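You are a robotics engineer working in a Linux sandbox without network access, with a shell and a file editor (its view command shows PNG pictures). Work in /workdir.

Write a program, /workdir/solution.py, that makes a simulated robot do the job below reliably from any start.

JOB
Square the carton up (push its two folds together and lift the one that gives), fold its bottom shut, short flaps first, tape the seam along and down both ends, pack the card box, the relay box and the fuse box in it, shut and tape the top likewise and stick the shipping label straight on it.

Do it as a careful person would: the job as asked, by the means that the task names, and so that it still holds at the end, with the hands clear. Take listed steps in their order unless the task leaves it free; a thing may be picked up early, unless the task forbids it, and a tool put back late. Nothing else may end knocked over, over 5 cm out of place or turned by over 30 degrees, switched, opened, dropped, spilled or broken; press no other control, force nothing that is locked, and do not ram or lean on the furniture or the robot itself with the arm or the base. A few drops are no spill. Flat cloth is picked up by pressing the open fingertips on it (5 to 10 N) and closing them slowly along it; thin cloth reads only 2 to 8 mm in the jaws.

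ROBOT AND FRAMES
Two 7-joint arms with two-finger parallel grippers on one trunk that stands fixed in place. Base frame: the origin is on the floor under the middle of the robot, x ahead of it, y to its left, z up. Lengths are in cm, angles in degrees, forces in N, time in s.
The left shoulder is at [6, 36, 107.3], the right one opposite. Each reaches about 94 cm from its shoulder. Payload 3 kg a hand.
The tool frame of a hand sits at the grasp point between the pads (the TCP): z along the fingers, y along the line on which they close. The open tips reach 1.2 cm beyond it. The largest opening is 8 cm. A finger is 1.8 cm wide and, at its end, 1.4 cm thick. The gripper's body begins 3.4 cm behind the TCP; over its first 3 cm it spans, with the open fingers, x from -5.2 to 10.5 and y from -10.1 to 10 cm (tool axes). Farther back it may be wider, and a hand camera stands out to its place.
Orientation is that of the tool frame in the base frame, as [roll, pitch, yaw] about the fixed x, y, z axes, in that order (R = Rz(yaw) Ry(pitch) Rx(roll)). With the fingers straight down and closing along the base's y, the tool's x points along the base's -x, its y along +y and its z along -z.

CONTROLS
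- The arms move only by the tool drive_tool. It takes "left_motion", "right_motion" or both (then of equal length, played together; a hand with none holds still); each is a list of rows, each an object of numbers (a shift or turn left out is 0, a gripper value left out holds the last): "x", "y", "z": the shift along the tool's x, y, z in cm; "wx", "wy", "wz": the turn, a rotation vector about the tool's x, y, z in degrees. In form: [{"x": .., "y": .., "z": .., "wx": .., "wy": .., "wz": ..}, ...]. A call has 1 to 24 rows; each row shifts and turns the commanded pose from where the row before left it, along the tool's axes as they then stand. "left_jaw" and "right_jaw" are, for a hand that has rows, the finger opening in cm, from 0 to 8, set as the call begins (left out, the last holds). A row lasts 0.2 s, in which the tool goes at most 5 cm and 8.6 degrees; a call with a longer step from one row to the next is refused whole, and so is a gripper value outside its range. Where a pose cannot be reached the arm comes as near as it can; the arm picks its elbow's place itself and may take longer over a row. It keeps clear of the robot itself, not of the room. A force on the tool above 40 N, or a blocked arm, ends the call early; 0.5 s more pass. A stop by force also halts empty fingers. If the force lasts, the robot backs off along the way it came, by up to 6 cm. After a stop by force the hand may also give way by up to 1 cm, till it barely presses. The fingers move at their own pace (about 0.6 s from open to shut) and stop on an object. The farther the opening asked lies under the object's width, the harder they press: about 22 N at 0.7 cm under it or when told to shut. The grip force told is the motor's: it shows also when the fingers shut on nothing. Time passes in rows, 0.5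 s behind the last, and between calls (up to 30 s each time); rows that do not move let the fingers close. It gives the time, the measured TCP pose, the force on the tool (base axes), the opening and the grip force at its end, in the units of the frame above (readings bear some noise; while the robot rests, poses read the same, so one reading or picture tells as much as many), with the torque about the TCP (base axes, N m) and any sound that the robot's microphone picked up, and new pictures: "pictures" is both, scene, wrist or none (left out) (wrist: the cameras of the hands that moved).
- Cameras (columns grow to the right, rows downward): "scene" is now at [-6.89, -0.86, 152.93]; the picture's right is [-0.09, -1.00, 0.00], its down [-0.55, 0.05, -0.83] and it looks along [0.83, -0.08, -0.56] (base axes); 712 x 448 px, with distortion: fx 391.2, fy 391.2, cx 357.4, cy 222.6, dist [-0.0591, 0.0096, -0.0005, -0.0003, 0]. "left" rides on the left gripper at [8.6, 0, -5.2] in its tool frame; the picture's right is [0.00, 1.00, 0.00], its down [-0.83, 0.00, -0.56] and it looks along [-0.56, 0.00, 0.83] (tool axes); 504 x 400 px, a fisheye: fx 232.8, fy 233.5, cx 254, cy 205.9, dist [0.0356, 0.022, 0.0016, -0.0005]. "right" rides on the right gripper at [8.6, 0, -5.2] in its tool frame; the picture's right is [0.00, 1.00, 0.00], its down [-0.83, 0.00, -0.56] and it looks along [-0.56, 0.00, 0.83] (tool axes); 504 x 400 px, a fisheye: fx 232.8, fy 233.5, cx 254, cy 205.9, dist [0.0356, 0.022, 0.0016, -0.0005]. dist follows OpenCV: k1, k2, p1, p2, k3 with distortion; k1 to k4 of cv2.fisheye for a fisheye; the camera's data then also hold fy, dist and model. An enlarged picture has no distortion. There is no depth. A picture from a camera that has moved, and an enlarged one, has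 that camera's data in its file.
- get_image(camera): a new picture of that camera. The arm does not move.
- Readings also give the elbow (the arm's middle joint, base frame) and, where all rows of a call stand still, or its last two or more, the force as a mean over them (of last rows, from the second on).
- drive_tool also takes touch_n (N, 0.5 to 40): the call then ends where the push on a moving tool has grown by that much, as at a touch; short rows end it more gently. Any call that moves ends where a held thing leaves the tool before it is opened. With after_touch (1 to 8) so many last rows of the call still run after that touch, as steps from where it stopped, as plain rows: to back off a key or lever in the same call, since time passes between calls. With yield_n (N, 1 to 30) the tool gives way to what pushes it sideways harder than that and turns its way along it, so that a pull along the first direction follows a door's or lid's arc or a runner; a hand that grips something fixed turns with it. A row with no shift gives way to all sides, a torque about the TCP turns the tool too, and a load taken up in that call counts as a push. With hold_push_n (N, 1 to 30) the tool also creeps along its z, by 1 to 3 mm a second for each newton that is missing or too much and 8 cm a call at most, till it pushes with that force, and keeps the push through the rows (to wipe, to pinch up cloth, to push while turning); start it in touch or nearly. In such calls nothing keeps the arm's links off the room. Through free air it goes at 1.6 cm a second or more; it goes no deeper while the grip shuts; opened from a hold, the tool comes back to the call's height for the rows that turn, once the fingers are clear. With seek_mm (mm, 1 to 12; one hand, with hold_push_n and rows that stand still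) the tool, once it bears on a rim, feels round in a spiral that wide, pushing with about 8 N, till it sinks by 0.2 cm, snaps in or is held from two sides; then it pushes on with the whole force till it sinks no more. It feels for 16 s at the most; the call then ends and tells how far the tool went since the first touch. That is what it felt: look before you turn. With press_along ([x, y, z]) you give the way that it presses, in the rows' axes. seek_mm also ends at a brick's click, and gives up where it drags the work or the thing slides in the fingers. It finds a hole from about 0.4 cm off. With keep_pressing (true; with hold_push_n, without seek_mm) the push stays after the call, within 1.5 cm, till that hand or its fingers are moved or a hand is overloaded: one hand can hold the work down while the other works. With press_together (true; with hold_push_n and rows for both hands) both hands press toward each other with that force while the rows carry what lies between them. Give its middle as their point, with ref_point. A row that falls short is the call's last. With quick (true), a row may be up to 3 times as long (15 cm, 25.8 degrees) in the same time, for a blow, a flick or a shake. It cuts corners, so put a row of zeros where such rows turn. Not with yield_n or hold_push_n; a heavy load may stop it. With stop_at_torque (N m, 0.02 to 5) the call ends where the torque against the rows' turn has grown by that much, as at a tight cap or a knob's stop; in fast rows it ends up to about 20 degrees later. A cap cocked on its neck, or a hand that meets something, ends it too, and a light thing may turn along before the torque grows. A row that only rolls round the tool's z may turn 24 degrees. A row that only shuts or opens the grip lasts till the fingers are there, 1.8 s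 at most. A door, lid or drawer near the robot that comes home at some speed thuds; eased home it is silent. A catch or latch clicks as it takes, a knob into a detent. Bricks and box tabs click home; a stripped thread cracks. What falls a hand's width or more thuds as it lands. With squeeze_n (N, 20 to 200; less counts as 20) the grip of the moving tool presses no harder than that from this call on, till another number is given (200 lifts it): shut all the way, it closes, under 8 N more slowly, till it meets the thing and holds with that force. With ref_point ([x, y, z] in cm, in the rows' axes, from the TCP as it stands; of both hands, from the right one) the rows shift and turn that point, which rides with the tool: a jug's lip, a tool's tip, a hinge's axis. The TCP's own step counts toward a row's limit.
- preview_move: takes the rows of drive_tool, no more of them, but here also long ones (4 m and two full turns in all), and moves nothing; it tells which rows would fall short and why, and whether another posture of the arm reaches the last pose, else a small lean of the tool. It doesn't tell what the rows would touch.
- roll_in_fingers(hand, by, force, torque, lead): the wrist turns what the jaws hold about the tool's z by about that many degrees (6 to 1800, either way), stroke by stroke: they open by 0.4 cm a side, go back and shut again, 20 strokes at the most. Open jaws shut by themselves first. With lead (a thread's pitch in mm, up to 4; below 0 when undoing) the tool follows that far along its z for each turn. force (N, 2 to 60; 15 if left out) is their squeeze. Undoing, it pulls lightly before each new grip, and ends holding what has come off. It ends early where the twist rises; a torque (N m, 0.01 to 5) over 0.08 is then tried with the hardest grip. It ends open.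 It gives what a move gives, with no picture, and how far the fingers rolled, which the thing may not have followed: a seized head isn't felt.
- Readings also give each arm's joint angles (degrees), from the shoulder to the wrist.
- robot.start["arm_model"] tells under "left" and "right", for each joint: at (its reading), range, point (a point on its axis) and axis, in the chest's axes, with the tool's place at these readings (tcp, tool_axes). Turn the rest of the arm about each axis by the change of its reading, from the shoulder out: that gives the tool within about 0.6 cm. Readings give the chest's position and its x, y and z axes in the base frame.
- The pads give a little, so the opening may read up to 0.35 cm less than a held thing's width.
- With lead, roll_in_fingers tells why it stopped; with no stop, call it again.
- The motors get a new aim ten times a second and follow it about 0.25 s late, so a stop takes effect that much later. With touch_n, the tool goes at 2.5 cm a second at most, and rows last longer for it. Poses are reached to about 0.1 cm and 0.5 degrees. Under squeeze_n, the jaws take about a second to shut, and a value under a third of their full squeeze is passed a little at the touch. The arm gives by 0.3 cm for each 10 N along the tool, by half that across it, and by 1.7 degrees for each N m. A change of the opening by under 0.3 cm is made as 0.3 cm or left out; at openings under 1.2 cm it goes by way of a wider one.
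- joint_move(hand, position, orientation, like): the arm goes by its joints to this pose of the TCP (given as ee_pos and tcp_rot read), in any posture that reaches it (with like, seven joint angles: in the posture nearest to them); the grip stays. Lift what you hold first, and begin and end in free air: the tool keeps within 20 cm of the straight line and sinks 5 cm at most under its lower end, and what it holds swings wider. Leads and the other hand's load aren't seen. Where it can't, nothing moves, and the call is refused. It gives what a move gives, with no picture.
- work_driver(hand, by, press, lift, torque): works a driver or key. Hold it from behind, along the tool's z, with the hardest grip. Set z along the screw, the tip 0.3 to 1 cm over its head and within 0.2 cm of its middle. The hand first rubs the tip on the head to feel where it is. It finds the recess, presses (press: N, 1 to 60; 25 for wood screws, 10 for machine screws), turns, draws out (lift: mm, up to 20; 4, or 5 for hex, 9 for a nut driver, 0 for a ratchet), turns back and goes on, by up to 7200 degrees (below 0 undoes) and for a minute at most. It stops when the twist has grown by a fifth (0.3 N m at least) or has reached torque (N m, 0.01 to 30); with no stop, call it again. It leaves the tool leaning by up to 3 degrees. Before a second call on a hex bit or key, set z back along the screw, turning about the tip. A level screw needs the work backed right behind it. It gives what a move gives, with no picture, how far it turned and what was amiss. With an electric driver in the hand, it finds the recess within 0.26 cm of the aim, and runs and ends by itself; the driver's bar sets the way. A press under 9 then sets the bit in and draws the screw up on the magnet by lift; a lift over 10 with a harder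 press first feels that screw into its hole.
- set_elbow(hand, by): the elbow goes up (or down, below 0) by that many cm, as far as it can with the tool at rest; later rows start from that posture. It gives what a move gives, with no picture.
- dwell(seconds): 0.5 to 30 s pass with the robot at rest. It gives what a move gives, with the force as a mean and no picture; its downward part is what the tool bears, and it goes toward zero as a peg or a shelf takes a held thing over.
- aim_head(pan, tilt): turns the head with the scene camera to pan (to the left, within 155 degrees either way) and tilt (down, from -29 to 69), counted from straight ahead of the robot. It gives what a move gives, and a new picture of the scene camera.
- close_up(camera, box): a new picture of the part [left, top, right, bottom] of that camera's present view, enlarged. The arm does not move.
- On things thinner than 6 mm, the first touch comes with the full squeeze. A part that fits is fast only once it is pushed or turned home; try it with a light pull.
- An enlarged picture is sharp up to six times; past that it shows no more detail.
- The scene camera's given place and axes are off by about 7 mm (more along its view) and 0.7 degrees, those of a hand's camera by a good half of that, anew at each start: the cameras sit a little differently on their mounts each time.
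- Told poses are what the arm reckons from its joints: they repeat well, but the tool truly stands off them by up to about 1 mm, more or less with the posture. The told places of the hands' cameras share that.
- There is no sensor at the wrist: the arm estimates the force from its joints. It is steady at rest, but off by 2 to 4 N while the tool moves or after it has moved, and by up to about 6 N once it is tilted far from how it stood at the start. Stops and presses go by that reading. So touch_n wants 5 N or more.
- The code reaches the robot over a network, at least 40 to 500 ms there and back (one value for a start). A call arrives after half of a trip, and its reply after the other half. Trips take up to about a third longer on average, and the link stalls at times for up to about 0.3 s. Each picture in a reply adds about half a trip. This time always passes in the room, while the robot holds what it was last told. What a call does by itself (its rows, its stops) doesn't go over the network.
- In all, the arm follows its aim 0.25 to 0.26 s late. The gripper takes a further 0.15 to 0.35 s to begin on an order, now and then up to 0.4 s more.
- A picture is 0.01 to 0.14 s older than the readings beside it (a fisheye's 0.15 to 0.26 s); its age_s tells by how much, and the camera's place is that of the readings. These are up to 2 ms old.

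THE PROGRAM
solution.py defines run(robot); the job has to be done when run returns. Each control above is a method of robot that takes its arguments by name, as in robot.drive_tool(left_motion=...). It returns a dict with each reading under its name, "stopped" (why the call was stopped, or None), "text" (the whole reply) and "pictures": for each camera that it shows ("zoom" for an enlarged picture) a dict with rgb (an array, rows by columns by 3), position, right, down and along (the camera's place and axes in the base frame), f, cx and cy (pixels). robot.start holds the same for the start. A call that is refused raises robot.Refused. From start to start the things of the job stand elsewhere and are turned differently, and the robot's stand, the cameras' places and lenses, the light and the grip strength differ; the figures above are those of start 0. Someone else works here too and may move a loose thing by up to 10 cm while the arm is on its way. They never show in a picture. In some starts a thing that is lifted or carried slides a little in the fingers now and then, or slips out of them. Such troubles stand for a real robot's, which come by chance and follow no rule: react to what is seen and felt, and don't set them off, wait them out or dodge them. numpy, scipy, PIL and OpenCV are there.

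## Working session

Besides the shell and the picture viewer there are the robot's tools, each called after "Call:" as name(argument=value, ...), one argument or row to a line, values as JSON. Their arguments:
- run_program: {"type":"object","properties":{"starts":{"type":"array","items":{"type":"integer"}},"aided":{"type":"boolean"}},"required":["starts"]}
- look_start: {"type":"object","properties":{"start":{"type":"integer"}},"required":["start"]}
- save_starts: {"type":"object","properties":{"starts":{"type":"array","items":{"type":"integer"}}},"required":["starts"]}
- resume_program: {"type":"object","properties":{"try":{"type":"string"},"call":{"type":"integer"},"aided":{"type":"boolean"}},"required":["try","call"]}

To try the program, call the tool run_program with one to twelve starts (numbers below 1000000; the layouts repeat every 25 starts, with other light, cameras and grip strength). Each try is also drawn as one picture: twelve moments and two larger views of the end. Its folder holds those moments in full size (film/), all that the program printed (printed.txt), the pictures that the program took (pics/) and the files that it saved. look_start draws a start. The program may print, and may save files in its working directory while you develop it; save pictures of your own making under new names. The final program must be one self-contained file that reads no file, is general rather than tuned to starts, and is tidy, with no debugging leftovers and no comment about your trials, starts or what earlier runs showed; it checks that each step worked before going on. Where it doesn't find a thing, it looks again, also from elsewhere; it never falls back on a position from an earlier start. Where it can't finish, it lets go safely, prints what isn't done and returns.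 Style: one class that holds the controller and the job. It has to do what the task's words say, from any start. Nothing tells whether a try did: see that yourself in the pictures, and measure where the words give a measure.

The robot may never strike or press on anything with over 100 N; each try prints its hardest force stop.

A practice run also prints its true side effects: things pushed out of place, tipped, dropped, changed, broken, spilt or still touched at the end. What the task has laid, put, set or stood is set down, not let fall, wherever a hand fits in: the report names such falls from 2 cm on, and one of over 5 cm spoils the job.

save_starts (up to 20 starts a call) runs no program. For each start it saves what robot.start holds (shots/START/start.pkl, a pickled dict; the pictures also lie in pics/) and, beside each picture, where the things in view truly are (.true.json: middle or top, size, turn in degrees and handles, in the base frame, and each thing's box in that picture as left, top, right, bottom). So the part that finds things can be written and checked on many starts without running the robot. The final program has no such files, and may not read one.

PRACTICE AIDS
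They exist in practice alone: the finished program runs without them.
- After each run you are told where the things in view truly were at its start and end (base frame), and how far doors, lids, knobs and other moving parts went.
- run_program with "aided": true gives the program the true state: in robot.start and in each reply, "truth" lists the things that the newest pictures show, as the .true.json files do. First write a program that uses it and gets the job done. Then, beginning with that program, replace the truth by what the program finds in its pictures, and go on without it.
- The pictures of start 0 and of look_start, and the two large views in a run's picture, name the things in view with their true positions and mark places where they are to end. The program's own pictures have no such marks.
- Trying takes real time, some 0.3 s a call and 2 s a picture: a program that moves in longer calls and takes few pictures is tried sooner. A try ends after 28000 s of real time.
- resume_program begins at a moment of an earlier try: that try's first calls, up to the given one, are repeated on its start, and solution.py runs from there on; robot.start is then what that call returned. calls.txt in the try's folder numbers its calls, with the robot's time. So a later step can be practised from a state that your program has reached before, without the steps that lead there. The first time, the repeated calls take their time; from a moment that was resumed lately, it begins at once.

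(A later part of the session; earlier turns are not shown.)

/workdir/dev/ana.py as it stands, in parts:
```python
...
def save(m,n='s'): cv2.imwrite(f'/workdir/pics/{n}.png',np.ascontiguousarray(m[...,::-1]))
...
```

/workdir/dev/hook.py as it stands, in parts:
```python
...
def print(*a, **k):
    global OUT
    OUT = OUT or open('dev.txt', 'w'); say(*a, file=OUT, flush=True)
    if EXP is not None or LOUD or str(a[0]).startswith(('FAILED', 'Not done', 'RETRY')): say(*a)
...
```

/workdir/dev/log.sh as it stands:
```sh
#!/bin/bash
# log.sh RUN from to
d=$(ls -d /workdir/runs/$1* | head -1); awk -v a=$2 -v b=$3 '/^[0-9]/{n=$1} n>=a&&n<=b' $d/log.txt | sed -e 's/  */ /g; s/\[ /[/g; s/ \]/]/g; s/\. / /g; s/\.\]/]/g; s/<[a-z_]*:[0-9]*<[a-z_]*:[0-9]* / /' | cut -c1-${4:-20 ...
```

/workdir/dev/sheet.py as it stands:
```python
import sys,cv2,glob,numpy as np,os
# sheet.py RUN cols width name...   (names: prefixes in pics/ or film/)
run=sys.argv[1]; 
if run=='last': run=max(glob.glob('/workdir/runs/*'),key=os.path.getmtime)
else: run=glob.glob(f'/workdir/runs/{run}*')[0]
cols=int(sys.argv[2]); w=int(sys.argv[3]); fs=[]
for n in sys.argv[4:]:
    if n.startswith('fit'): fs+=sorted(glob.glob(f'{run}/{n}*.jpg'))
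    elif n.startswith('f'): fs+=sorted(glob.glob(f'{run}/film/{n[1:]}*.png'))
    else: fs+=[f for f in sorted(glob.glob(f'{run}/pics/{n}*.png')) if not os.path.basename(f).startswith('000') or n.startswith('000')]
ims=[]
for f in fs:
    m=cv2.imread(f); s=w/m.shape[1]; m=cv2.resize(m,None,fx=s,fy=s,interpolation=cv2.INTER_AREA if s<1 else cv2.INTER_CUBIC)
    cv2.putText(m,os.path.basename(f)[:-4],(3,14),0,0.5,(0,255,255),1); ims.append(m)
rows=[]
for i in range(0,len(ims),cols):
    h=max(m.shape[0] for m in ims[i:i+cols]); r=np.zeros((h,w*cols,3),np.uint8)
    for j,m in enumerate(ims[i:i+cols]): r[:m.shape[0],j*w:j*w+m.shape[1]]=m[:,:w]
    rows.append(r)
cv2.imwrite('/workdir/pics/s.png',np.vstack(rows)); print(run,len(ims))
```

```bash
cd /workdir && cat runs/078_start4/printed.txt | tail -20; dev/log.sh 078_start4 355 410 230; grep -n "^== " runs/078_start4/dev.txt | cut -c1-170
```

```text
355 j reach:611 r [42 -60 110] F[-1 -0 0] M[-0.03, -0.05, -0.23] w5.80 q[-34 -21 0 137 0 64 -34]
356 j reach:611 l [60.8 25.5 101.6] F[2 0 -1] M[0.05, 0.16, 0.16] w5.80 q[6 5 5 121 -1 54 -78]
357 d reach:620 l [60.9 25.4 87.5] F[0 1 1] M[-0.09, -0.07, 0.0] w7.98 q[10 19 1 126 -1 36 -78]
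360 d take:869 l [60.9 25.4 82.1] F[2 1 1] M[-0.07, 0.13, 0.24] w7.98 q[10 26 1 125 -1 29 -77]
361 d take:870 l [60.9 25.4 76.5] F[-0 -0 -1] M[0.05, -0.03, 0.17] w7.98 q[10 33 1 123 -2 23 -77]
362 d grip:595 l [60.9 25.4 76.5] F[-1 -0 -1] M[0.07, -0.06, 0.15] w3.75 q[10 33 1 123 -2 24 -77]
 > heard: crack
363 d carry:882 l [60.8 25.4 78] F[1 -1 -0] M[0.18, -0.03, 0.04] w3.75 q[1 32 9 124 -11 25 -116]
364 d carry:883 l [60.8 25.4 76.5] F[3 1 4] M[-0.02, 0.39, 0.08] w3.75 q[1 34 9 123 -12 24 -116]
365 d grip:595 l [60.8 25.4 76.4] F[3 1 0] M[-0.03, 0.21, 0.07] w4.87 q[1 34 9 123 -12 24 -116]
366 d lift:592 l [60.8 25.4 87.4] F[0 2 -0] M[-0.13, -0.04, 0.17] w4.87 q[-3 19 13 126 -8 36 -119]
369 d reach:609 l [60.8 25.4 101.6] F[3 0 1] M[0.0, 0.19, 0.15] w4.87 q[-4 5 16 121 -2 54 -123]
370 j reach:611 l [42 52 109.9] F[2 0 1] M[-0.03, 0.15, 0.12] w4.87 q[-25 -28 1 143 1 66 -25]
371 j reach:611 r [60.1 24.8 101.5] F[-0 -1 -0] M[0.09, -0.09, -0.11] w5.80 q[40 46 13 64 -12 56 -171]
372 d reach:620 r [60.7 25.5 87.4] F[-2 0 -0] M[-0.07, -0.16, -0.08] w7.98 q[41 58 12 64 -15 44 -169]
375 d take:869 r [61.1 25.6 82] F[-2 1 2] M[-0.16, -0.25, -0.11] w7.98 q[41 64 12 60 -16 41 -169]
376 d take:870 r [61.1 25.7 76.5] F[-1 -1 -0] M[0.01, -0.21, -0.09] w7.98 q[43 72 10 54 -14 39 -170]
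377 d grip:595 r [61.1 25.6 76.5] F[-2 -2 -0] M[-0.02, -0.24, -0.12] w3.75 q[43 72 9 54 -14 39 -170]
378 d lift:592 r [61 25.6 100.5] F[-2 1 -1] M[-0.15, -0.32, -0.21] w3.75 q[40 50 14 57 -14 58 -171]
379 d pack:1191<pack_boxes:1210 r [66.1 -20.2 104] F[-1 -0 -1] M[-0.13, -0.16, -0.11] w3.75 q[34 24 -19 90 -4 81 -68]
380 d pack:1192<pack_boxes:1210 r [66.2 -20.2 81.5] F[-2 0 -1] M[-0.09, -0.36, 0.01] w3.75 q[33 41 -18 98 0 56 -67]
381 d pack:1193<pack_boxes:1210 r [66.2 -20.2 80.2] F[-1 -0 -0] M[0.05, -0.17, -0.06] w3.75 q[33 43 -17 98 1 55 -67]
382 d grip:595 r [66.2 -20.2 80.2] F[-1 -0 0] M[0.03, -0.16, -0.05] w5.15 q[33 43 -17 98 1 55 -67]
383 d pack:1196<pack_boxes:1210 r [66.1 -20.2 84.9] F[-0 -2 -2] M[0.09, -0.1, -0.36] w5.15 q[33 38 -18 98 -1 59 -67]
384 d lift:592<pack_boxes:1211 r [66.2 -20.2 104.9] F[-0 -0 -1] M[-0.06, -0.1, -0.18] w5.15 q[35 24 -20 89 -4 82 -68]
385 j reach:611 r [42 -60 110] F[-1 -1 -2] M[0.19, -0.16, -0.14] w5.15 q[-34 -21 0 137 0 65 -34]
388 j reach:611 r [81.4 -22.2 101.4] F[-1 -1 -1] M[-0.09, -0.06, -0.09] w5.15 q[-6 44 19 67 5 67 -77]
389 d reach:620 r [81.4 -22.2 99.4] F[-0 -0 0] M[0.07, -0.16, -0.27] w0.00 q[-6 44 19 69 5 64 -78]
390 j reach:611 l [53.1 -18.2 101.4] F[2 0 -1] M[-0.04, 0.11, 0.1] w4.87 q[45 27 2 93 16 50 -60]
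391 d reach:620 l [53.1 -18.2 99.4] F[1 -1 0] M[0.23, 0.02, 0.14] w0.00 q[44 28 2 94 17 48 -60]
396 d fold_top_short_flaps:1222 l [53.1 -18.3 91.6] F[1 2 1] M[-0.07, 0.07, 0.12] w0.00 q[44 35 4 96 18 39 -63] | r [81.4 -22.3 91.6] F[-1 0 0] M[-0.09, -0.09, -0.28] w0.00 q[-6 49 19 72 4 57 -80]
397 d fold_top_short_flaps:1224 l [53.1 -18.3 91.6] F[1 3 1] M[-0.14, 0.13, 0.13] w1.99 q[44 34 4 96 18 39 -63] | r [81.5 -22.4 91.7] F[-0 0 0] M[-0.15, -0.09, -0.28] w1.96 q[-6 49 18 72 4 56 -79]
398 d fold_top_short_flaps:1224 l [53.1 -18.3 91.6] F[-1 3 1] M[-0.13, 0.08, 0.15] w3.44 q[44 34 4 96 18 39 -63] | r [81.5 -22.4 91.7] F[1 0 -1] M[-0.14, -0.17, -0.27] w3.42 q[-6 49 18 72 4 56 -79]
399 d fold_top_short_flaps:1224 l [53 -18.3 91.5] F[-2 2 -2] M[0.0, 0.29, 0.14] w4.98 q[44 35 4 96 18 40 -63] | r [81.6 -22.5 91.6] F[4 -0 -2] M[-0.14, -0.23, -0.2] w4.96 q[-6 49 18 72 4 56 -79]
400 d fold_top_short_flaps:1224 l [53 -18.2 91.4] F[-4 2 -3] M[-0.05, 0.22, 0.19] w6.38 q[43 35 5 96 18 40 -64] | r [81.6 -22.5 91.6] F[4 -1 -2] M[-0.08, -0.28, -0.19] w6.38 q[-6 48 18 73 4 56 -80]
401 d fold_top_short_flaps:1224 l [53 -18.2 91.5] F[-2 1 -3] M[0.04, 0.22, 0.16] w7.92 q[43 35 4 96 18 40 -64] | r [81.6 -22.4 91.6] F[3 -1 -1] M[-0.14, -0.36, -0.15] w7.90 q[-6 49 18 72 4 56 -80]
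402 d fold_top_short_flaps:1225 l [53.4 -18.3 84] F[5 2 10] M[-0.11, -0.18, 0.1] w8.01 q[44 42 4 95 20 31 -66] | r [81.4 -22.2 83.7] F[-2 0 7] M[-0.06, 0.11, 0.1] w7.98 q[-5 56 18 72 4 51 -81]
403 d fold_top_short_flaps:1226 l [53.2 -18.3 99.4] F[2 -1 -1] M[0.01, 0.04, 0.08] w7.98 q[44 29 4 94 16 48 -60] | r [81.4 -22.3 99.4] F[-1 1 -0] M[-0.16, -0.11, -0.12] w7.98 q[-6 44 20 69 4 64 -77]
404 d reach:609 l [53.2 -18.3 99.9] F[2 -1 -1] M[-0.01, 0.11, 0.0] w7.98 q[44 28 4 93 16 48 -60]
405 j reach:611 l [42 52 110] F[3 1 -2] M[-0.23, 0.2, 0.11] w7.98 q[-25 -28 1 143 1 66 -24]
406 d reach:609 r [81.4 -22.4 99.9] F[-1 1 -1] M[-0.13, -0.12, -0.2] w7.98 q[-6 44 20 69 5 65 -77]
407 j reach:611 r [42 -60 110] F[-0 -0 0] M[0.0, -0.09, -0.06] w7.98 q[-33 -21 -1 137 0 64 -34]
410 j reach:611 r [67.4 -22.2 100] F[-1 1 -1] M[-0.07, -0.08, -0.36] w7.98 q[4 16 6 110 16 52 -83]
15:== 0 find the things: call 29 t 36 real 29 bw=178 bb=0 fb=0 lb=0 lw=2 bt=0 ft=0 lt=0
30:== 1 square the carton up: call 129 t 202 real 138 bw=105 bb=-0 fb=0 lb=-0 rb=0 lw=75 rw=75 bt=0 ft=0 lt=0 rt=0
33:== 2 stand it upside down: call 154 t 245 real 43 bw=89 bb=-0 fb=0 lb=-0 rb=0 lw=91 rw=91 bt=0 ft=-0 lt=0 rt=0
37:== 3 fold the short bottom flaps: call 171 t 273 real 22 bw=91 bb=-0 fb=0 lb=88 rb=87 lw=89 rw=89 bt=0 ft=1 lt=0 rt=0
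40:== 4 turn the carton lengthwise: call 183 t 293 real 20 bw=92 bb=0 fb=0 lb=87 rb=87 lw=88 rw=88 bt=0 ft=1 lt=0 rt=0
47:== 5 fold the long bottom flaps: call 200 t 320 real 22 bw=92 bb=46 fb=46 lb=88 rb=88 lw=88 rw=88 bt=1 ft=1 lt=0 rt=0
53:== 6 tape the bottom: call 253 t 421 real 131 bw=92 bb=90 fb=90 lb=90 rb=90 lw=88 rw=88 bt=2 ft=1 lt=0 rt=0
56:== 7 turn the carton upright: call 276 t 468 real 45 bw=92 bb=90 fb=90 lb=90 rb=90 lw=88 rw=88 bt=1 ft=1 lt=0 rt=0
63:== 8 open its top: call 292 t 492 real 18 bw=92 bb=90 fb=90 lb=90 rb=90 lw=88 rw=88 bt=-45 ft=-45 lt=-0 rt=0
74:== 9 pack the boxes: call 387 t 687 real 152 bw=92 bb=90 fb=90 lb=90 rb=90 lw=88 rw=88 bt=-45 ft=-45 lt=-0 rt=0
78:== 10 fold the short top flaps: call 409 t 718 real 26 bw=92 bb=90 fb=90 lb=90 rb=90 lw=88 rw=88 bt=-45 ft=-45 lt=66 rt=64
85:== 11 fold the long top flaps: call 431 t 763 real 46 bw=92 bb=90 fb=90 lb=90 rb=90 lw=88 rw=88 bt=44 ft=51 lt=89 rt=88
91:== 12 tape the top: call 480 t 859 real 132 bw=92 bb=90 fb=90 lb=90 rb=90 lw=88 rw=88 bt=90 ft=90 lt=90 rt=90
104:== 13 stick the label on: call 524 t 931 real 91 bw=92 bb=90 fb=90 lb=90 rb=90 lw=88 rw=88 bt=90 ft=90 lt=90 rt=90
```

View /workdir/runs/078_start4/film.png

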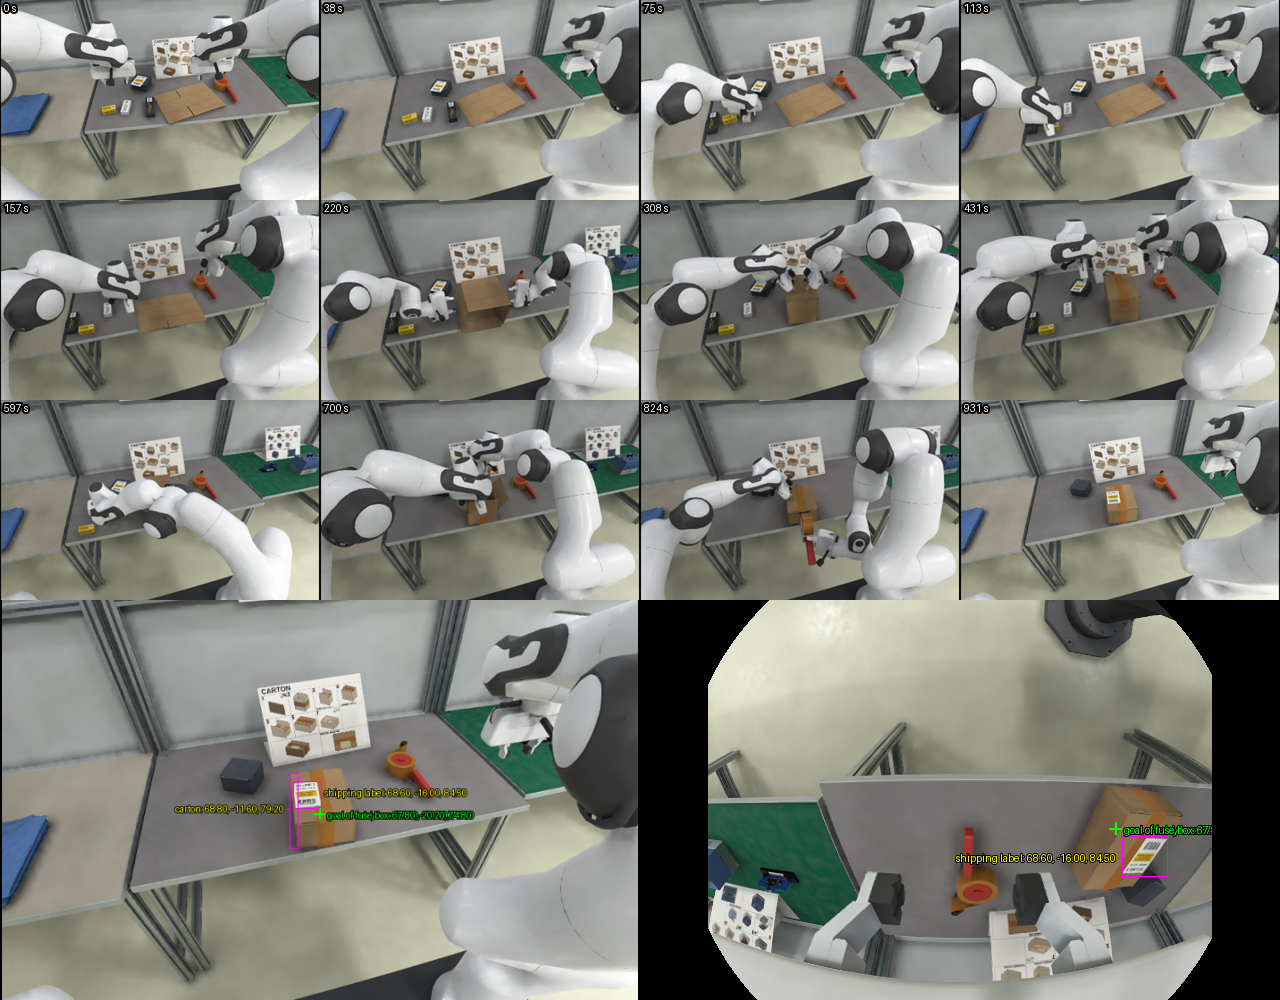

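```bash
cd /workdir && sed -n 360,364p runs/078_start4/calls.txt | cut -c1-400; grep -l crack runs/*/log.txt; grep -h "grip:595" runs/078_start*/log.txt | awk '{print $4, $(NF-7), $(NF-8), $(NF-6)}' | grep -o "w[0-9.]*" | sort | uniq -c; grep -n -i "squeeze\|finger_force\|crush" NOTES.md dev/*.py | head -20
```

```text
360 630.2 s drive_tool
361 633.0 s drive_tool
362 634.9 s drive_tool
363 637.5 s drive_tool
364 638.9 s drive_tool
runs/078_start4/log.txt
      1 w0.11
      1 w0.13
      2 w0.33
      4 w0.34
      2 w2.18
      1 w2.19
      5 w2.20
      2 w2.21
      1 w3.16
      2 w3.75
      1 w3.81
      4 w4.03
      1 w4.04
      1 w4.05
      1 w4.09
      2 w4.10
      1 w4.11
      2 w4.12
      1 w4.66
      3 w4.68
      6 w4.71
      1 w4.87
      1 w4.93
      2 w5.00
      5 w5.01
      1 w5.15
      1 w5.17
      1 w5.18
      1 w5.20
      3 w5.21
      3 w5.29
      1 w5.30
      3 w5.31
      2 w5.32
      6 w5.33
      1 w5.77
      2 w5.79
      4 w5.80
      3 w5.81
      1 w6.40
      3 w6.41
      5 w6.42
      4 w6.43
      2 w6.44
      1 w7.95
      1 w7.98
      1 w8.00
      1 w8.01
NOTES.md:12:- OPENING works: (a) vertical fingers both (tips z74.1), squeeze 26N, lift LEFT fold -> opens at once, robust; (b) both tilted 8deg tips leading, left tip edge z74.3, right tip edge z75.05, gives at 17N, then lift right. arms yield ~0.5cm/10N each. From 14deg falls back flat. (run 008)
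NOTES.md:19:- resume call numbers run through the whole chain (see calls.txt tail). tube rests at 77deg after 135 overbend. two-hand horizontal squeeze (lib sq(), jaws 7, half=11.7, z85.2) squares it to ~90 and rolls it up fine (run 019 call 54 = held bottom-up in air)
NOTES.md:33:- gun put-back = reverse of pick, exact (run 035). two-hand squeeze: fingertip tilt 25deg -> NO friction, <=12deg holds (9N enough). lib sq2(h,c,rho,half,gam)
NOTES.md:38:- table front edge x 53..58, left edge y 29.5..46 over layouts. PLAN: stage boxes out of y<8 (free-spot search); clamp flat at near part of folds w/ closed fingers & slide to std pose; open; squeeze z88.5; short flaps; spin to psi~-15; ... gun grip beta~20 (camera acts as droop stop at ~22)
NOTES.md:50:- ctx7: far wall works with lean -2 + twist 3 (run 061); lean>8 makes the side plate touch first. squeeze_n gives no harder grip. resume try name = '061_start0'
dev/lib.py:63:            if s.v: print('#%d'%s.r._n,h[0],'at',s.pose(h)[0],'err',e,'%.1f'%ea,'F',s.F(h),'M',s.last[h+'_moment'],'w',s.last[h+'_grip_width'],s.last[h+'_finger_force'])
dev/lib.py:130:    "squeeze pose, hand rocked about its tool y so that it points down by gam*|cos rho|"
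dev/x_tape.py:6:        if not quiet or self.heard: print(np.round(st[-1], 2), twist, self.force(RIGHT).round(0), self.moment(RIGHT)[1], self.opening(RIGHT), self.reading['right_finger_force'], np.round(self.reading['right_joint angles']).astype(int), self.heard, 'OUT' * ('out of reach' in self.reading['text']))
```

```bash
cd /workdir && for d in runs/077* runs/078*; do echo $d; grep -A1 "grip:[0-9]*<take" $d/log.txt | grep -v "^--" | grep "grip:\|heard" | sed -e 's/  */ /g' | awk '{printf "%s %s ", $1,$4; for(i=1;i<=NF;i++) if($i ~ /^w[0-9]/ || $i=="crack") printf "%s; ", $i}'; echo;  grep "grip_gun" $d/log.txt | grep "grip:" | grep -o " w[0-9.]*"; done
```

```text
runs/077_start1
36 l w5.31; 50 l w4.09; 271 l w5.31; 286 r w5.31; 304 l w4.71; 319 r w4.69; 334 l w3.20; 335 l w7.98; 347 l w4.12; 362 r w4.12; 471 l w0.09; 
 w2.21
 w2.21
runs/077_start2
41 l w5.31; 55 l w4.71; 
 w2.19
runs/077_start3
36 l w5.29; 50 l w4.42; 
runs/077_start5
36 l w4.72; 254 l w5.33; 269 r w5.33; 288 l w4.72; 303 r w4.68; 
 w2.20
runs/078_start16
36 l w5.33; 50 l w4.12; 
 w2.20
 w2.20
runs/078_start17
37 l w5.29; 51 l w4.66; 
 w2.18
 w2.18
runs/078_start2
41 l w5.31; 55 l w4.71; 279 l w5.31; 294 r w5.31; 313 l w4.71; 
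 w2.19
runs/078_start4
36 l w5.29; 50 l w4.68; 64 l w3.16; 65 l w7.98; 77 l w3.81; 299 l w5.29; 314 r w5.32; 332 l w4.68; 347 r w4.68; 362 l w3.75; >  crack; 377 r w3.75; 488 l w0.11; 
 w2.21
 w2.21
runs/078_start6
36 l w5.30; 50 l w4.71; 64 l w4.09; 
 w2.20
runs/078_start7
36 l w5.33; 
runs/078_start8
36 l w5.33; 50 l w4.71; 271 l w5.32; 286 r w5.33; 305 l w4.71; 320 r w4.71; 335 l w4.12; 350 r w4.11; 461 l w0.13; 
 w2.20
 w2.20
runs/078_start9
36 l w4.10; 50 l w4.10; 70 r w5.33; 85 l w5.33; 
```

```bash
cd /workdir && sed -n 15,30p runs/078_start4/dev.txt | cut -c1-170; sed -n 63,74p runs/078_start4/dev.txt | cut -c1-170; dev/log.sh 078_start4 57 85 200
```

```text
== 0 find the things: call 29 t 36 real 29 bw=178 bb=0 fb=0 lb=0 lw=2 bt=0 ft=0 lt=0
   fit card box l [68.5 -1.7 -1.9] 0.80 err [ 0.3 -0.   0.1]
   fit card box l [68.3 34.5  0.2] 0.91 err [0.3 0.1 0.2]
   fit relay box l [ 69.8  13.8 171. ] 1.00 err [-0.4  0.1 -0. ]
   fit relay box l [ 74.3  13.4 179.8] 1.00 err [-0.4  0.  -0.2]
   fit fuse box l [69.4 24.  99.4] 1.00 err [ 0.1 -0.4  0.4]
   fit fuse box s [ 67.4  24.3 104.1] 0.18 err [6.  1.3 6.1]
   search [ 61.4  22.8 100. ] 0.83
   fit fuse box s [61.4 22.9 97.8] 1.00 err [ 0.  -0.1 -0.2]
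   fit fuse box l [61.4 22.7 97.8] 1.00 err [-0.  -0.3 -0.2]
   fit fuse box l [60.9 25.4 90.8] 1.00 err [-0.  -0.3  0.8]
   fit carton l+r [ 69.7 -20.   15.2] 1.00 err [ 0.  -0.3  0.2]
   fit carton l+r [ 64.3 -16.6  -1.4] 1.00 err [-0.  -0.3 -0.4]
  #121 square_up:977 stopped in row 10 (right hand): the force on the tool changed by as much as was asked; the commanded pose now 
   fit square_up s [ 64.1 -17.5  -1.7  75.4] 0.99 
== 1 square the carton up: call 129 t 202 real 138 bw=105 bb=-0 fb=0 lb=-0 rb=0 lw=75 rw=75 bt=0 ft=0 lt=0 rt=0
== 8 open its top: call 292 t 492 real 18 bw=92 bb=90 fb=90 lb=90 rb=90 lw=88 rw=88 bt=-45 ft=-45 lt=-0 rt=0
   fit card box l [68.3 34.5  0.2] 0.86 err [0.3 0.1 0.2]
   fit card box l [ 62.3   8.9 -45.4] 0.71 err [ 0.2 -0.2 -0.4]
   fit card box r [ 62.    9.1 -45.6] 0.62 err [-0.1  0.  -0.6]
   fit relay box l [ 74.3  13.4 179.7] 1.00 err [-0.4  0.  -0.3]
   fit relay box l [ 69.8  13.4 179.8] 1.00 err [-0.4  0.1 -0.2]
   fit relay box r [ 70.3  13.3 179.9] 1.00 err [ 0.1  0.  -0.1]
   fit fuse box l [60.9 25.4 90.8] 1.00 err [-0.  -0.3  0.8]
   fit fuse box l [60.7 25.5 44.6] 1.00 err [-0.4 -0.2 -0.4]
   fit fuse box r [61.1 25.6 44.4] 1.00 err [-0.  -0.1 -0.6]
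   fit carton s [ 67.2 -20.2  -6.7  91.6 -44.6   1.4 -44.2   0. ] 0.91 err [ 0.2 -0.1  0.3]
== 9 pack the boxes: call 387 t 687 real 152 bw=92 bb=90 fb=90 lb=90 rb=90 lw=88 rw=88 bt=-45 ft=-45 lt=-0 rt=0
57 d reach:609 l [74.3 13.4 99.9] F[1 0 -2] M[0.14, 0.01, -0.07] w5.80 q[18 34 1 80 -1 66 -162]
58 j reach:611 l [69.4 24.3 100] F[1 1 -0] M[0.01, -0.13, 0.08] w5.80 q[12 20 -2 102 1 58 -70]
59 d reach:620 l [69.4 24.3 87.5] F[2 -1 0] M[0.18, 0.23, 0.02] w7.98 q[10 31 1 106 -1 44 -70]
62 d take:869 l [69.3 24 82.1] F[-1 -0 -1] M[0.04, -0.1, 0.18] w7.98 q[10 36 1 105 -1 38 -69]
63 d take:870 l [69.3 24.1 76.5] F[3 -0 1] M[0.16, 0.2, 0.09] w7.98 q[9 43 1 104 -2 33 -69]
64 d grip:595 l [69.3 24.1 76.5] F[3 -0 1] M[0.16, 0.22, 0.08] w3.16 q[10 43 1 104 -2 33 -69]
65 d grip:595 l [69.3 24.1 76.5] F[3 -0 1] M[0.17, 0.21, 0.08] w7.98 q[10 43 1 104 -2 33 -69]
66 d lift:592 l [69.3 24.1 87.5] F[1 -0 1] M[0.12, -0.03, 0.22] w7.98 q[9 30 2 106 -2 44 -69]
67 d reach:609 l [69.3 24.1 100.1] F[2 1 -2] M[0.01, 0.05, 0.05] w7.98 q[8 20 3 102 -1 58 -69]
68 j reach:611 l [42 52 110] F[2 1 -0] M[-0.04, 0.12, 0.2] w7.98 q[-25 -28 1 143 1 66 -24]
71 j reach:611 l [61.5 22.7 100] F[0 -0 -1] M[0.1, -0.01, 0.11] w7.98 q[12 8 1 119 0 53 -69]
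72 d reach:620 l [61.5 22.8 87.5] F[0 -0 0] M[0.04, 0.07, 0.08] w7.98 q[12 20 2 123 -1 37 -68]
75 d take:869 l [61.4 22.6 82] F[2 -1 1] M[0.22, 0.13, 0.13] w7.98 q[12 27 2 123 -2 30 -68]
76 d take:870 l [61.4 22.6 76.5] F[2 -0 1] M[0.03, 0.04, 0.09] w7.98 q[12 34 2 121 -2 25 -67]
77 d grip:595 l [61.4 22.6 76.6] F[-1 0 3] M[-0.02, -0.15, 0.1] w3.81 q[12 34 2 121 -2 25 -67]
78 d carry:882 l [60.9 25.4 78] F[2 -0 -1] M[-0.08, 0.19, 0.19] w3.81 q[9 31 2 124 -2 25 -77]
79 d carry:883 l [60.9 25.4 76.5] F[0 1 0] M[-0.07, 0.02, 0.16] w3.81 q[9 33 2 123 -3 23 -77]
80 d grip:595 l [60.9 25.4 76.5] F[1 0 -2] M[0.0, 0.08, 0.15] w4.93 q[9 33 2 123 -3 23 -77]
81 d lift:592 l [60.8 25.4 87.4] F[0 0 0] M[-0.07, 0.09, 0.12] w4.93 q[8 19 3 126 -2 35 -78]
84 d reach:609 l [60.8 25.4 100] F[1 -1 -2] M[0.08, 0.08, 0.07] w4.93 q[7 6 4 122 0 52 -79]
85 j reach:611 l [55.4 -9.5 100] F[2 -0 0] M[0.0, 0.18, 0.0] w4.93 q[41 22 0 101 6 50 -36]
```

```bash
cd /workdir && python3 dev/sheet.py 078_start4 3 420 fit061 fit069 fit070 fit074 fit083 fit359 && echo ok
```

```text
/workdir/runs/078_start4 6
ok
```

View /workdir/pics/s.png

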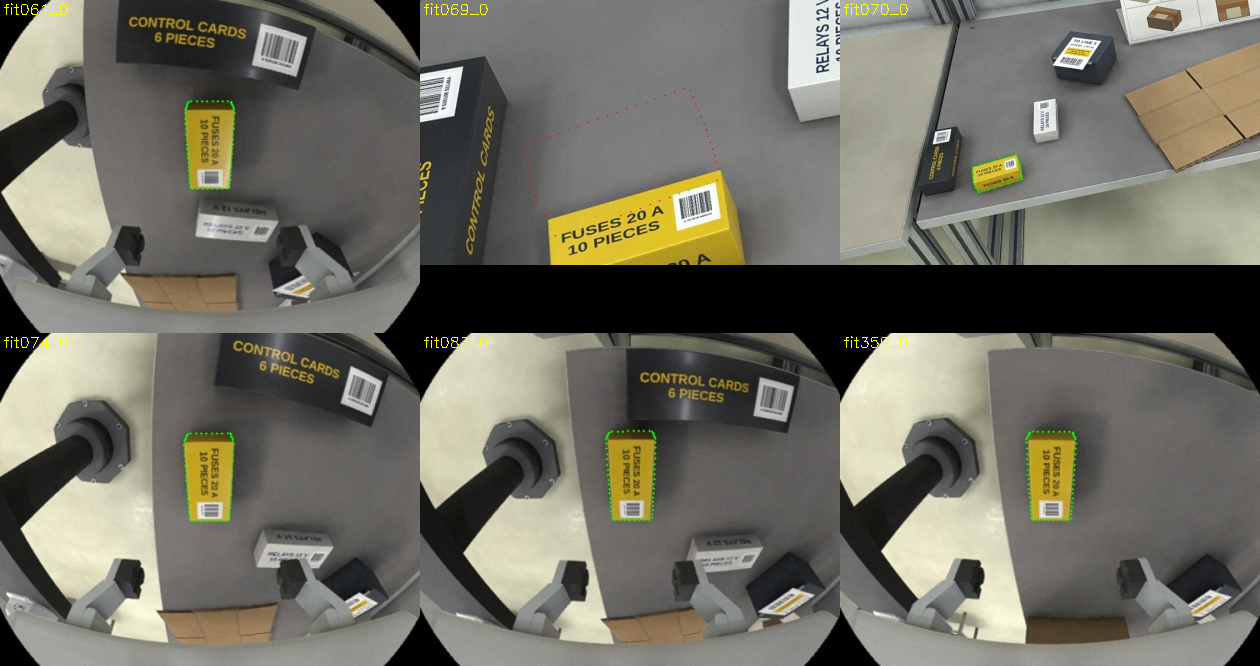

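```bash
cd /workdir && dev/log.sh 078_start17 176 210 220; ls runs/078_start17/film runs/078_start17/pics | tail -30
```

```text
178 j reach:611 r [75.4 -73.3 107.9] F[-0 -1 -1] M[0.11, 0.01, 0.02] w6.03 q[-41 40 16 64 4 64 -50]
179 d reach:620 r [75.3 -73.3 88.1] F[-1 -0 -1] M[0.13, -0.12, 0.03] w5.03 q[-41 51 15 75 4 43 -55]
182 d grip_gun:1063 r [79.2 -71.9 81.1] F[-1 -2 -1] M[0.22, -0.28, 0.22] w5.03 q[-36 64 14 61 3 43 -53]
183 d grip_gun:1064 r [79.2 -71.9 77] F[0 -0 1] M[0.03, 0.1, 0.03] w5.03 q[-36 70 14 57 3 41 -54]
184 d grip:595 r [79.1 -71.9 77] F[-1 -0 -0] M[-0.1, -0.1, 0.09] w2.18 q[-36 70 14 57 3 42 -54]
185 d slide_gun:1071<tape:1083 r [75.6 -70.4 77] F[1 -4 1] M[0.35, 0.15, -0.04] w2.18 q[-39 61 14 75 4 33 -55]
186 d grip:595 r [75.6 -70.4 77.1] F[0 -2 -1] M[0.17, 0.0, -0.02] w5.00 q[-39 61 14 75 4 33 -55]
187 d lift:592 r [75.6 -70.4 88] F[1 -1 -2] M[0.19, 0.05, -0.02] w5.00 q[-40 49 15 80 5 40 -53]
188 d reach:609 r [75.6 -70.4 107.9] F[2 -1 -0] M[0.02, 0.3, 0.12] w5.00 q[-40 37 15 70 5 62 -49]
189 j reach:611 r [77.5 -69.7 107.9] F[-1 -2 -2] M[0.33, -0.2, 0.0] w5.00 q[-38 40 15 64 4 64 -48]
190 d reach:620 r [77.5 -69.8 88] F[-0 -2 -1] M[0.11, 0.12, 0.17] w5.00 q[-37 51 14 75 5 42 -52]
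193 d grip_gun:1063<tape:1084 r [81.3 -68.4 81.2] F[-0 -1 -1] M[0.18, 0.08, 0.1] w5.00 q[-33 65 13 60 3 43 -49]
194 d grip_gun:1064<tape:1084 r [81.3 -68.4 77.1] F[-0 -2 -1] M[0.22, -0.02, 0.22] w5.00 q[-32 70 12 56 3 41 -50]
195 d grip:595 r [81.2 -68.4 77.1] F[-1 -1 0] M[-0.04, -0.02, 0.14] w2.18 q[-32 70 12 56 3 41 -50]
196 d lift:592<tape:1085 r [81.2 -68.5 91] F[-1 -1 -6] M[-0.01, 0.24, 0.0] w2.18 q[-33 55 13 63 4 50 -48]
197 d tape:1087 r [66 -38.1 121.8] F[-0 -2 -8] M[0.18, -0.06, -0.01] w2.18 q[-35 12 16 97 64 95 68]
198 j reach:611 l [59.5 -19.3 107.9] F[-1 -0 -1] M[0.03, -0.03, -0.22] w5.99 q[24 28 26 93 -28 32 24]
199 d reach:620 l [59.4 -19.4 103.4] F[-0 -1 -0] M[0.07, -0.1, -0.22] w7.99 q[26 31 24 95 -31 27 27]
202 d lay_tape:1112<tape:1088 l [59.6 -19.6 94.6] F[-1 -1 10] M[0.08, -0.15, -0.41] w7.96 q[29 38 18 95 -36 18 32]
203 d roll:1100 r [71.9 -26.2 121.9] F[-2 -1 -2] M[-0.07, -0.1, 0.0] w0.00 q[-25 18 21 91 65 82 74]
 > heard: thud
 > stopped in row 5 (right hand): the held thing left the tool; the commanded pose is now the measured one
158_zoom.json
158_zoom.png
165_left.json
165_left.png
167_right.json
167_right.png
177_zoom.json
177_zoom.png
178_zoom.json
178_zoom.png
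182_right.json
182_right.png
191_zoom.json
191_zoom.png
198_left.json
198_left.png
200_right.json
200_right.png
209_zoom.json
209_zoom.png
210_zoom.json
210_zoom.png
214_right.json
214_right.png
226_right.json
226_right.png
236_left.json
236_left.png
240_scene.json
240_scene.png
```

View /workdir/runs/078_start17/film.png

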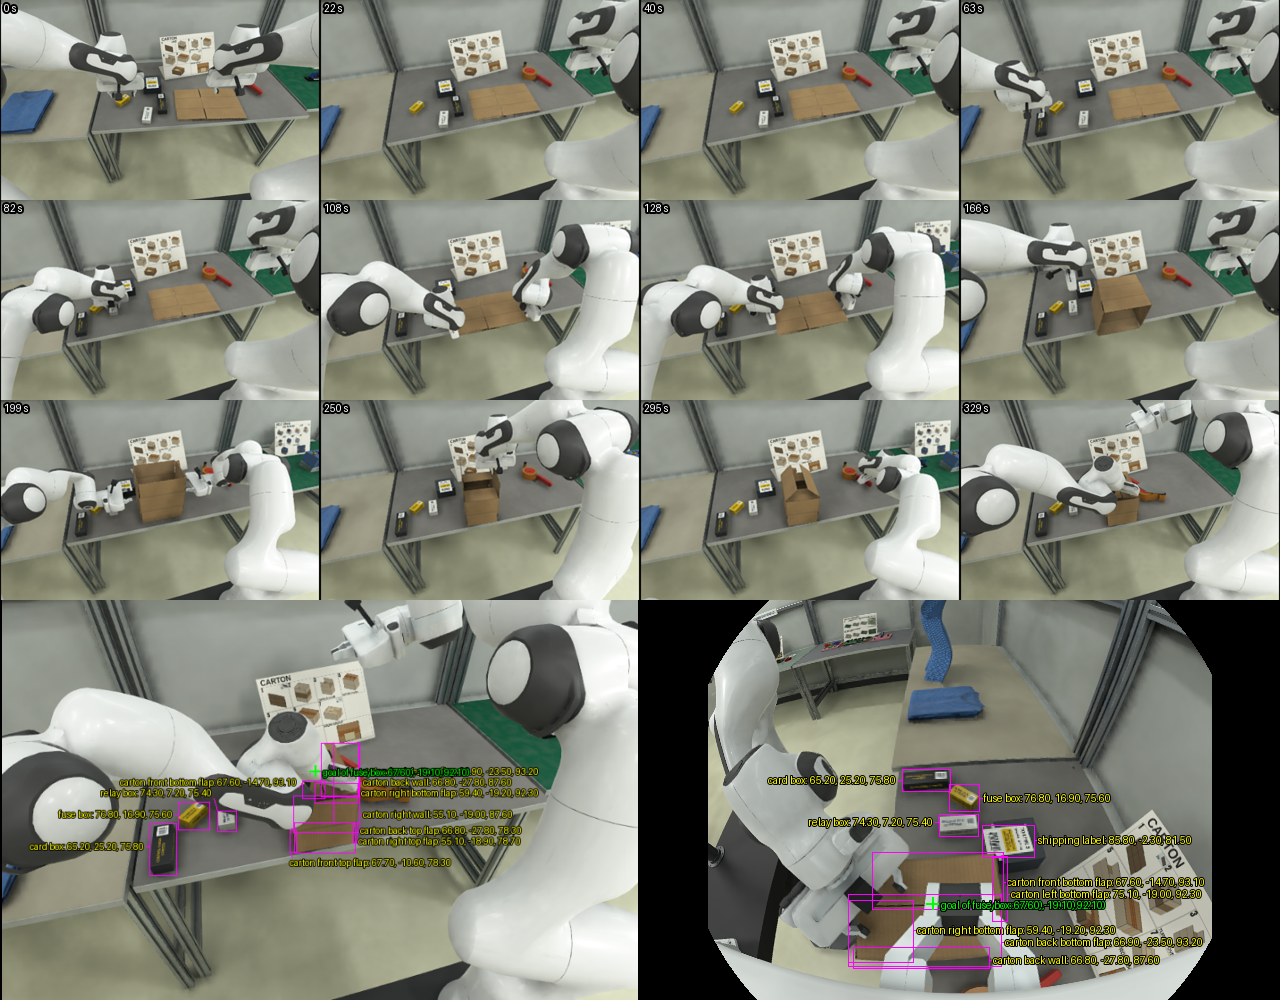

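```bash
cd /workdir && python3 -c "
from PIL import Image
a=Image.open('runs/078_start17/pics/240_scene.png'); print(a.size)
a.crop((280,120,520,300)).resize((960,720),Image.LANCZOS).save('pics/s.png')"; ls runs/078_start17/film; cat runs/078_start17/printed.txt; tail -3 runs/078_start17/calls.txt
```

```text
(712, 448)
00_0s.png
01_22s.png
02_40s.png
03_63s.png
04_82s.png
05_108s.png
06_128s.png
07_166s.png
08_199s.png
09_250s.png
10_295s.png
11_329s.png
FAILED tape the bottom RuntimeError('stopped in row 5 (right hand): the held thing left the tool; the commanded pose is now the measured one') [('tape', 1088), ('lay_tape', 1113), ('roll', 1100), ('move', 583)]
202 326.6 s drive_tool
203 328.8 s drive_tool
204 328.9 s get_image
```

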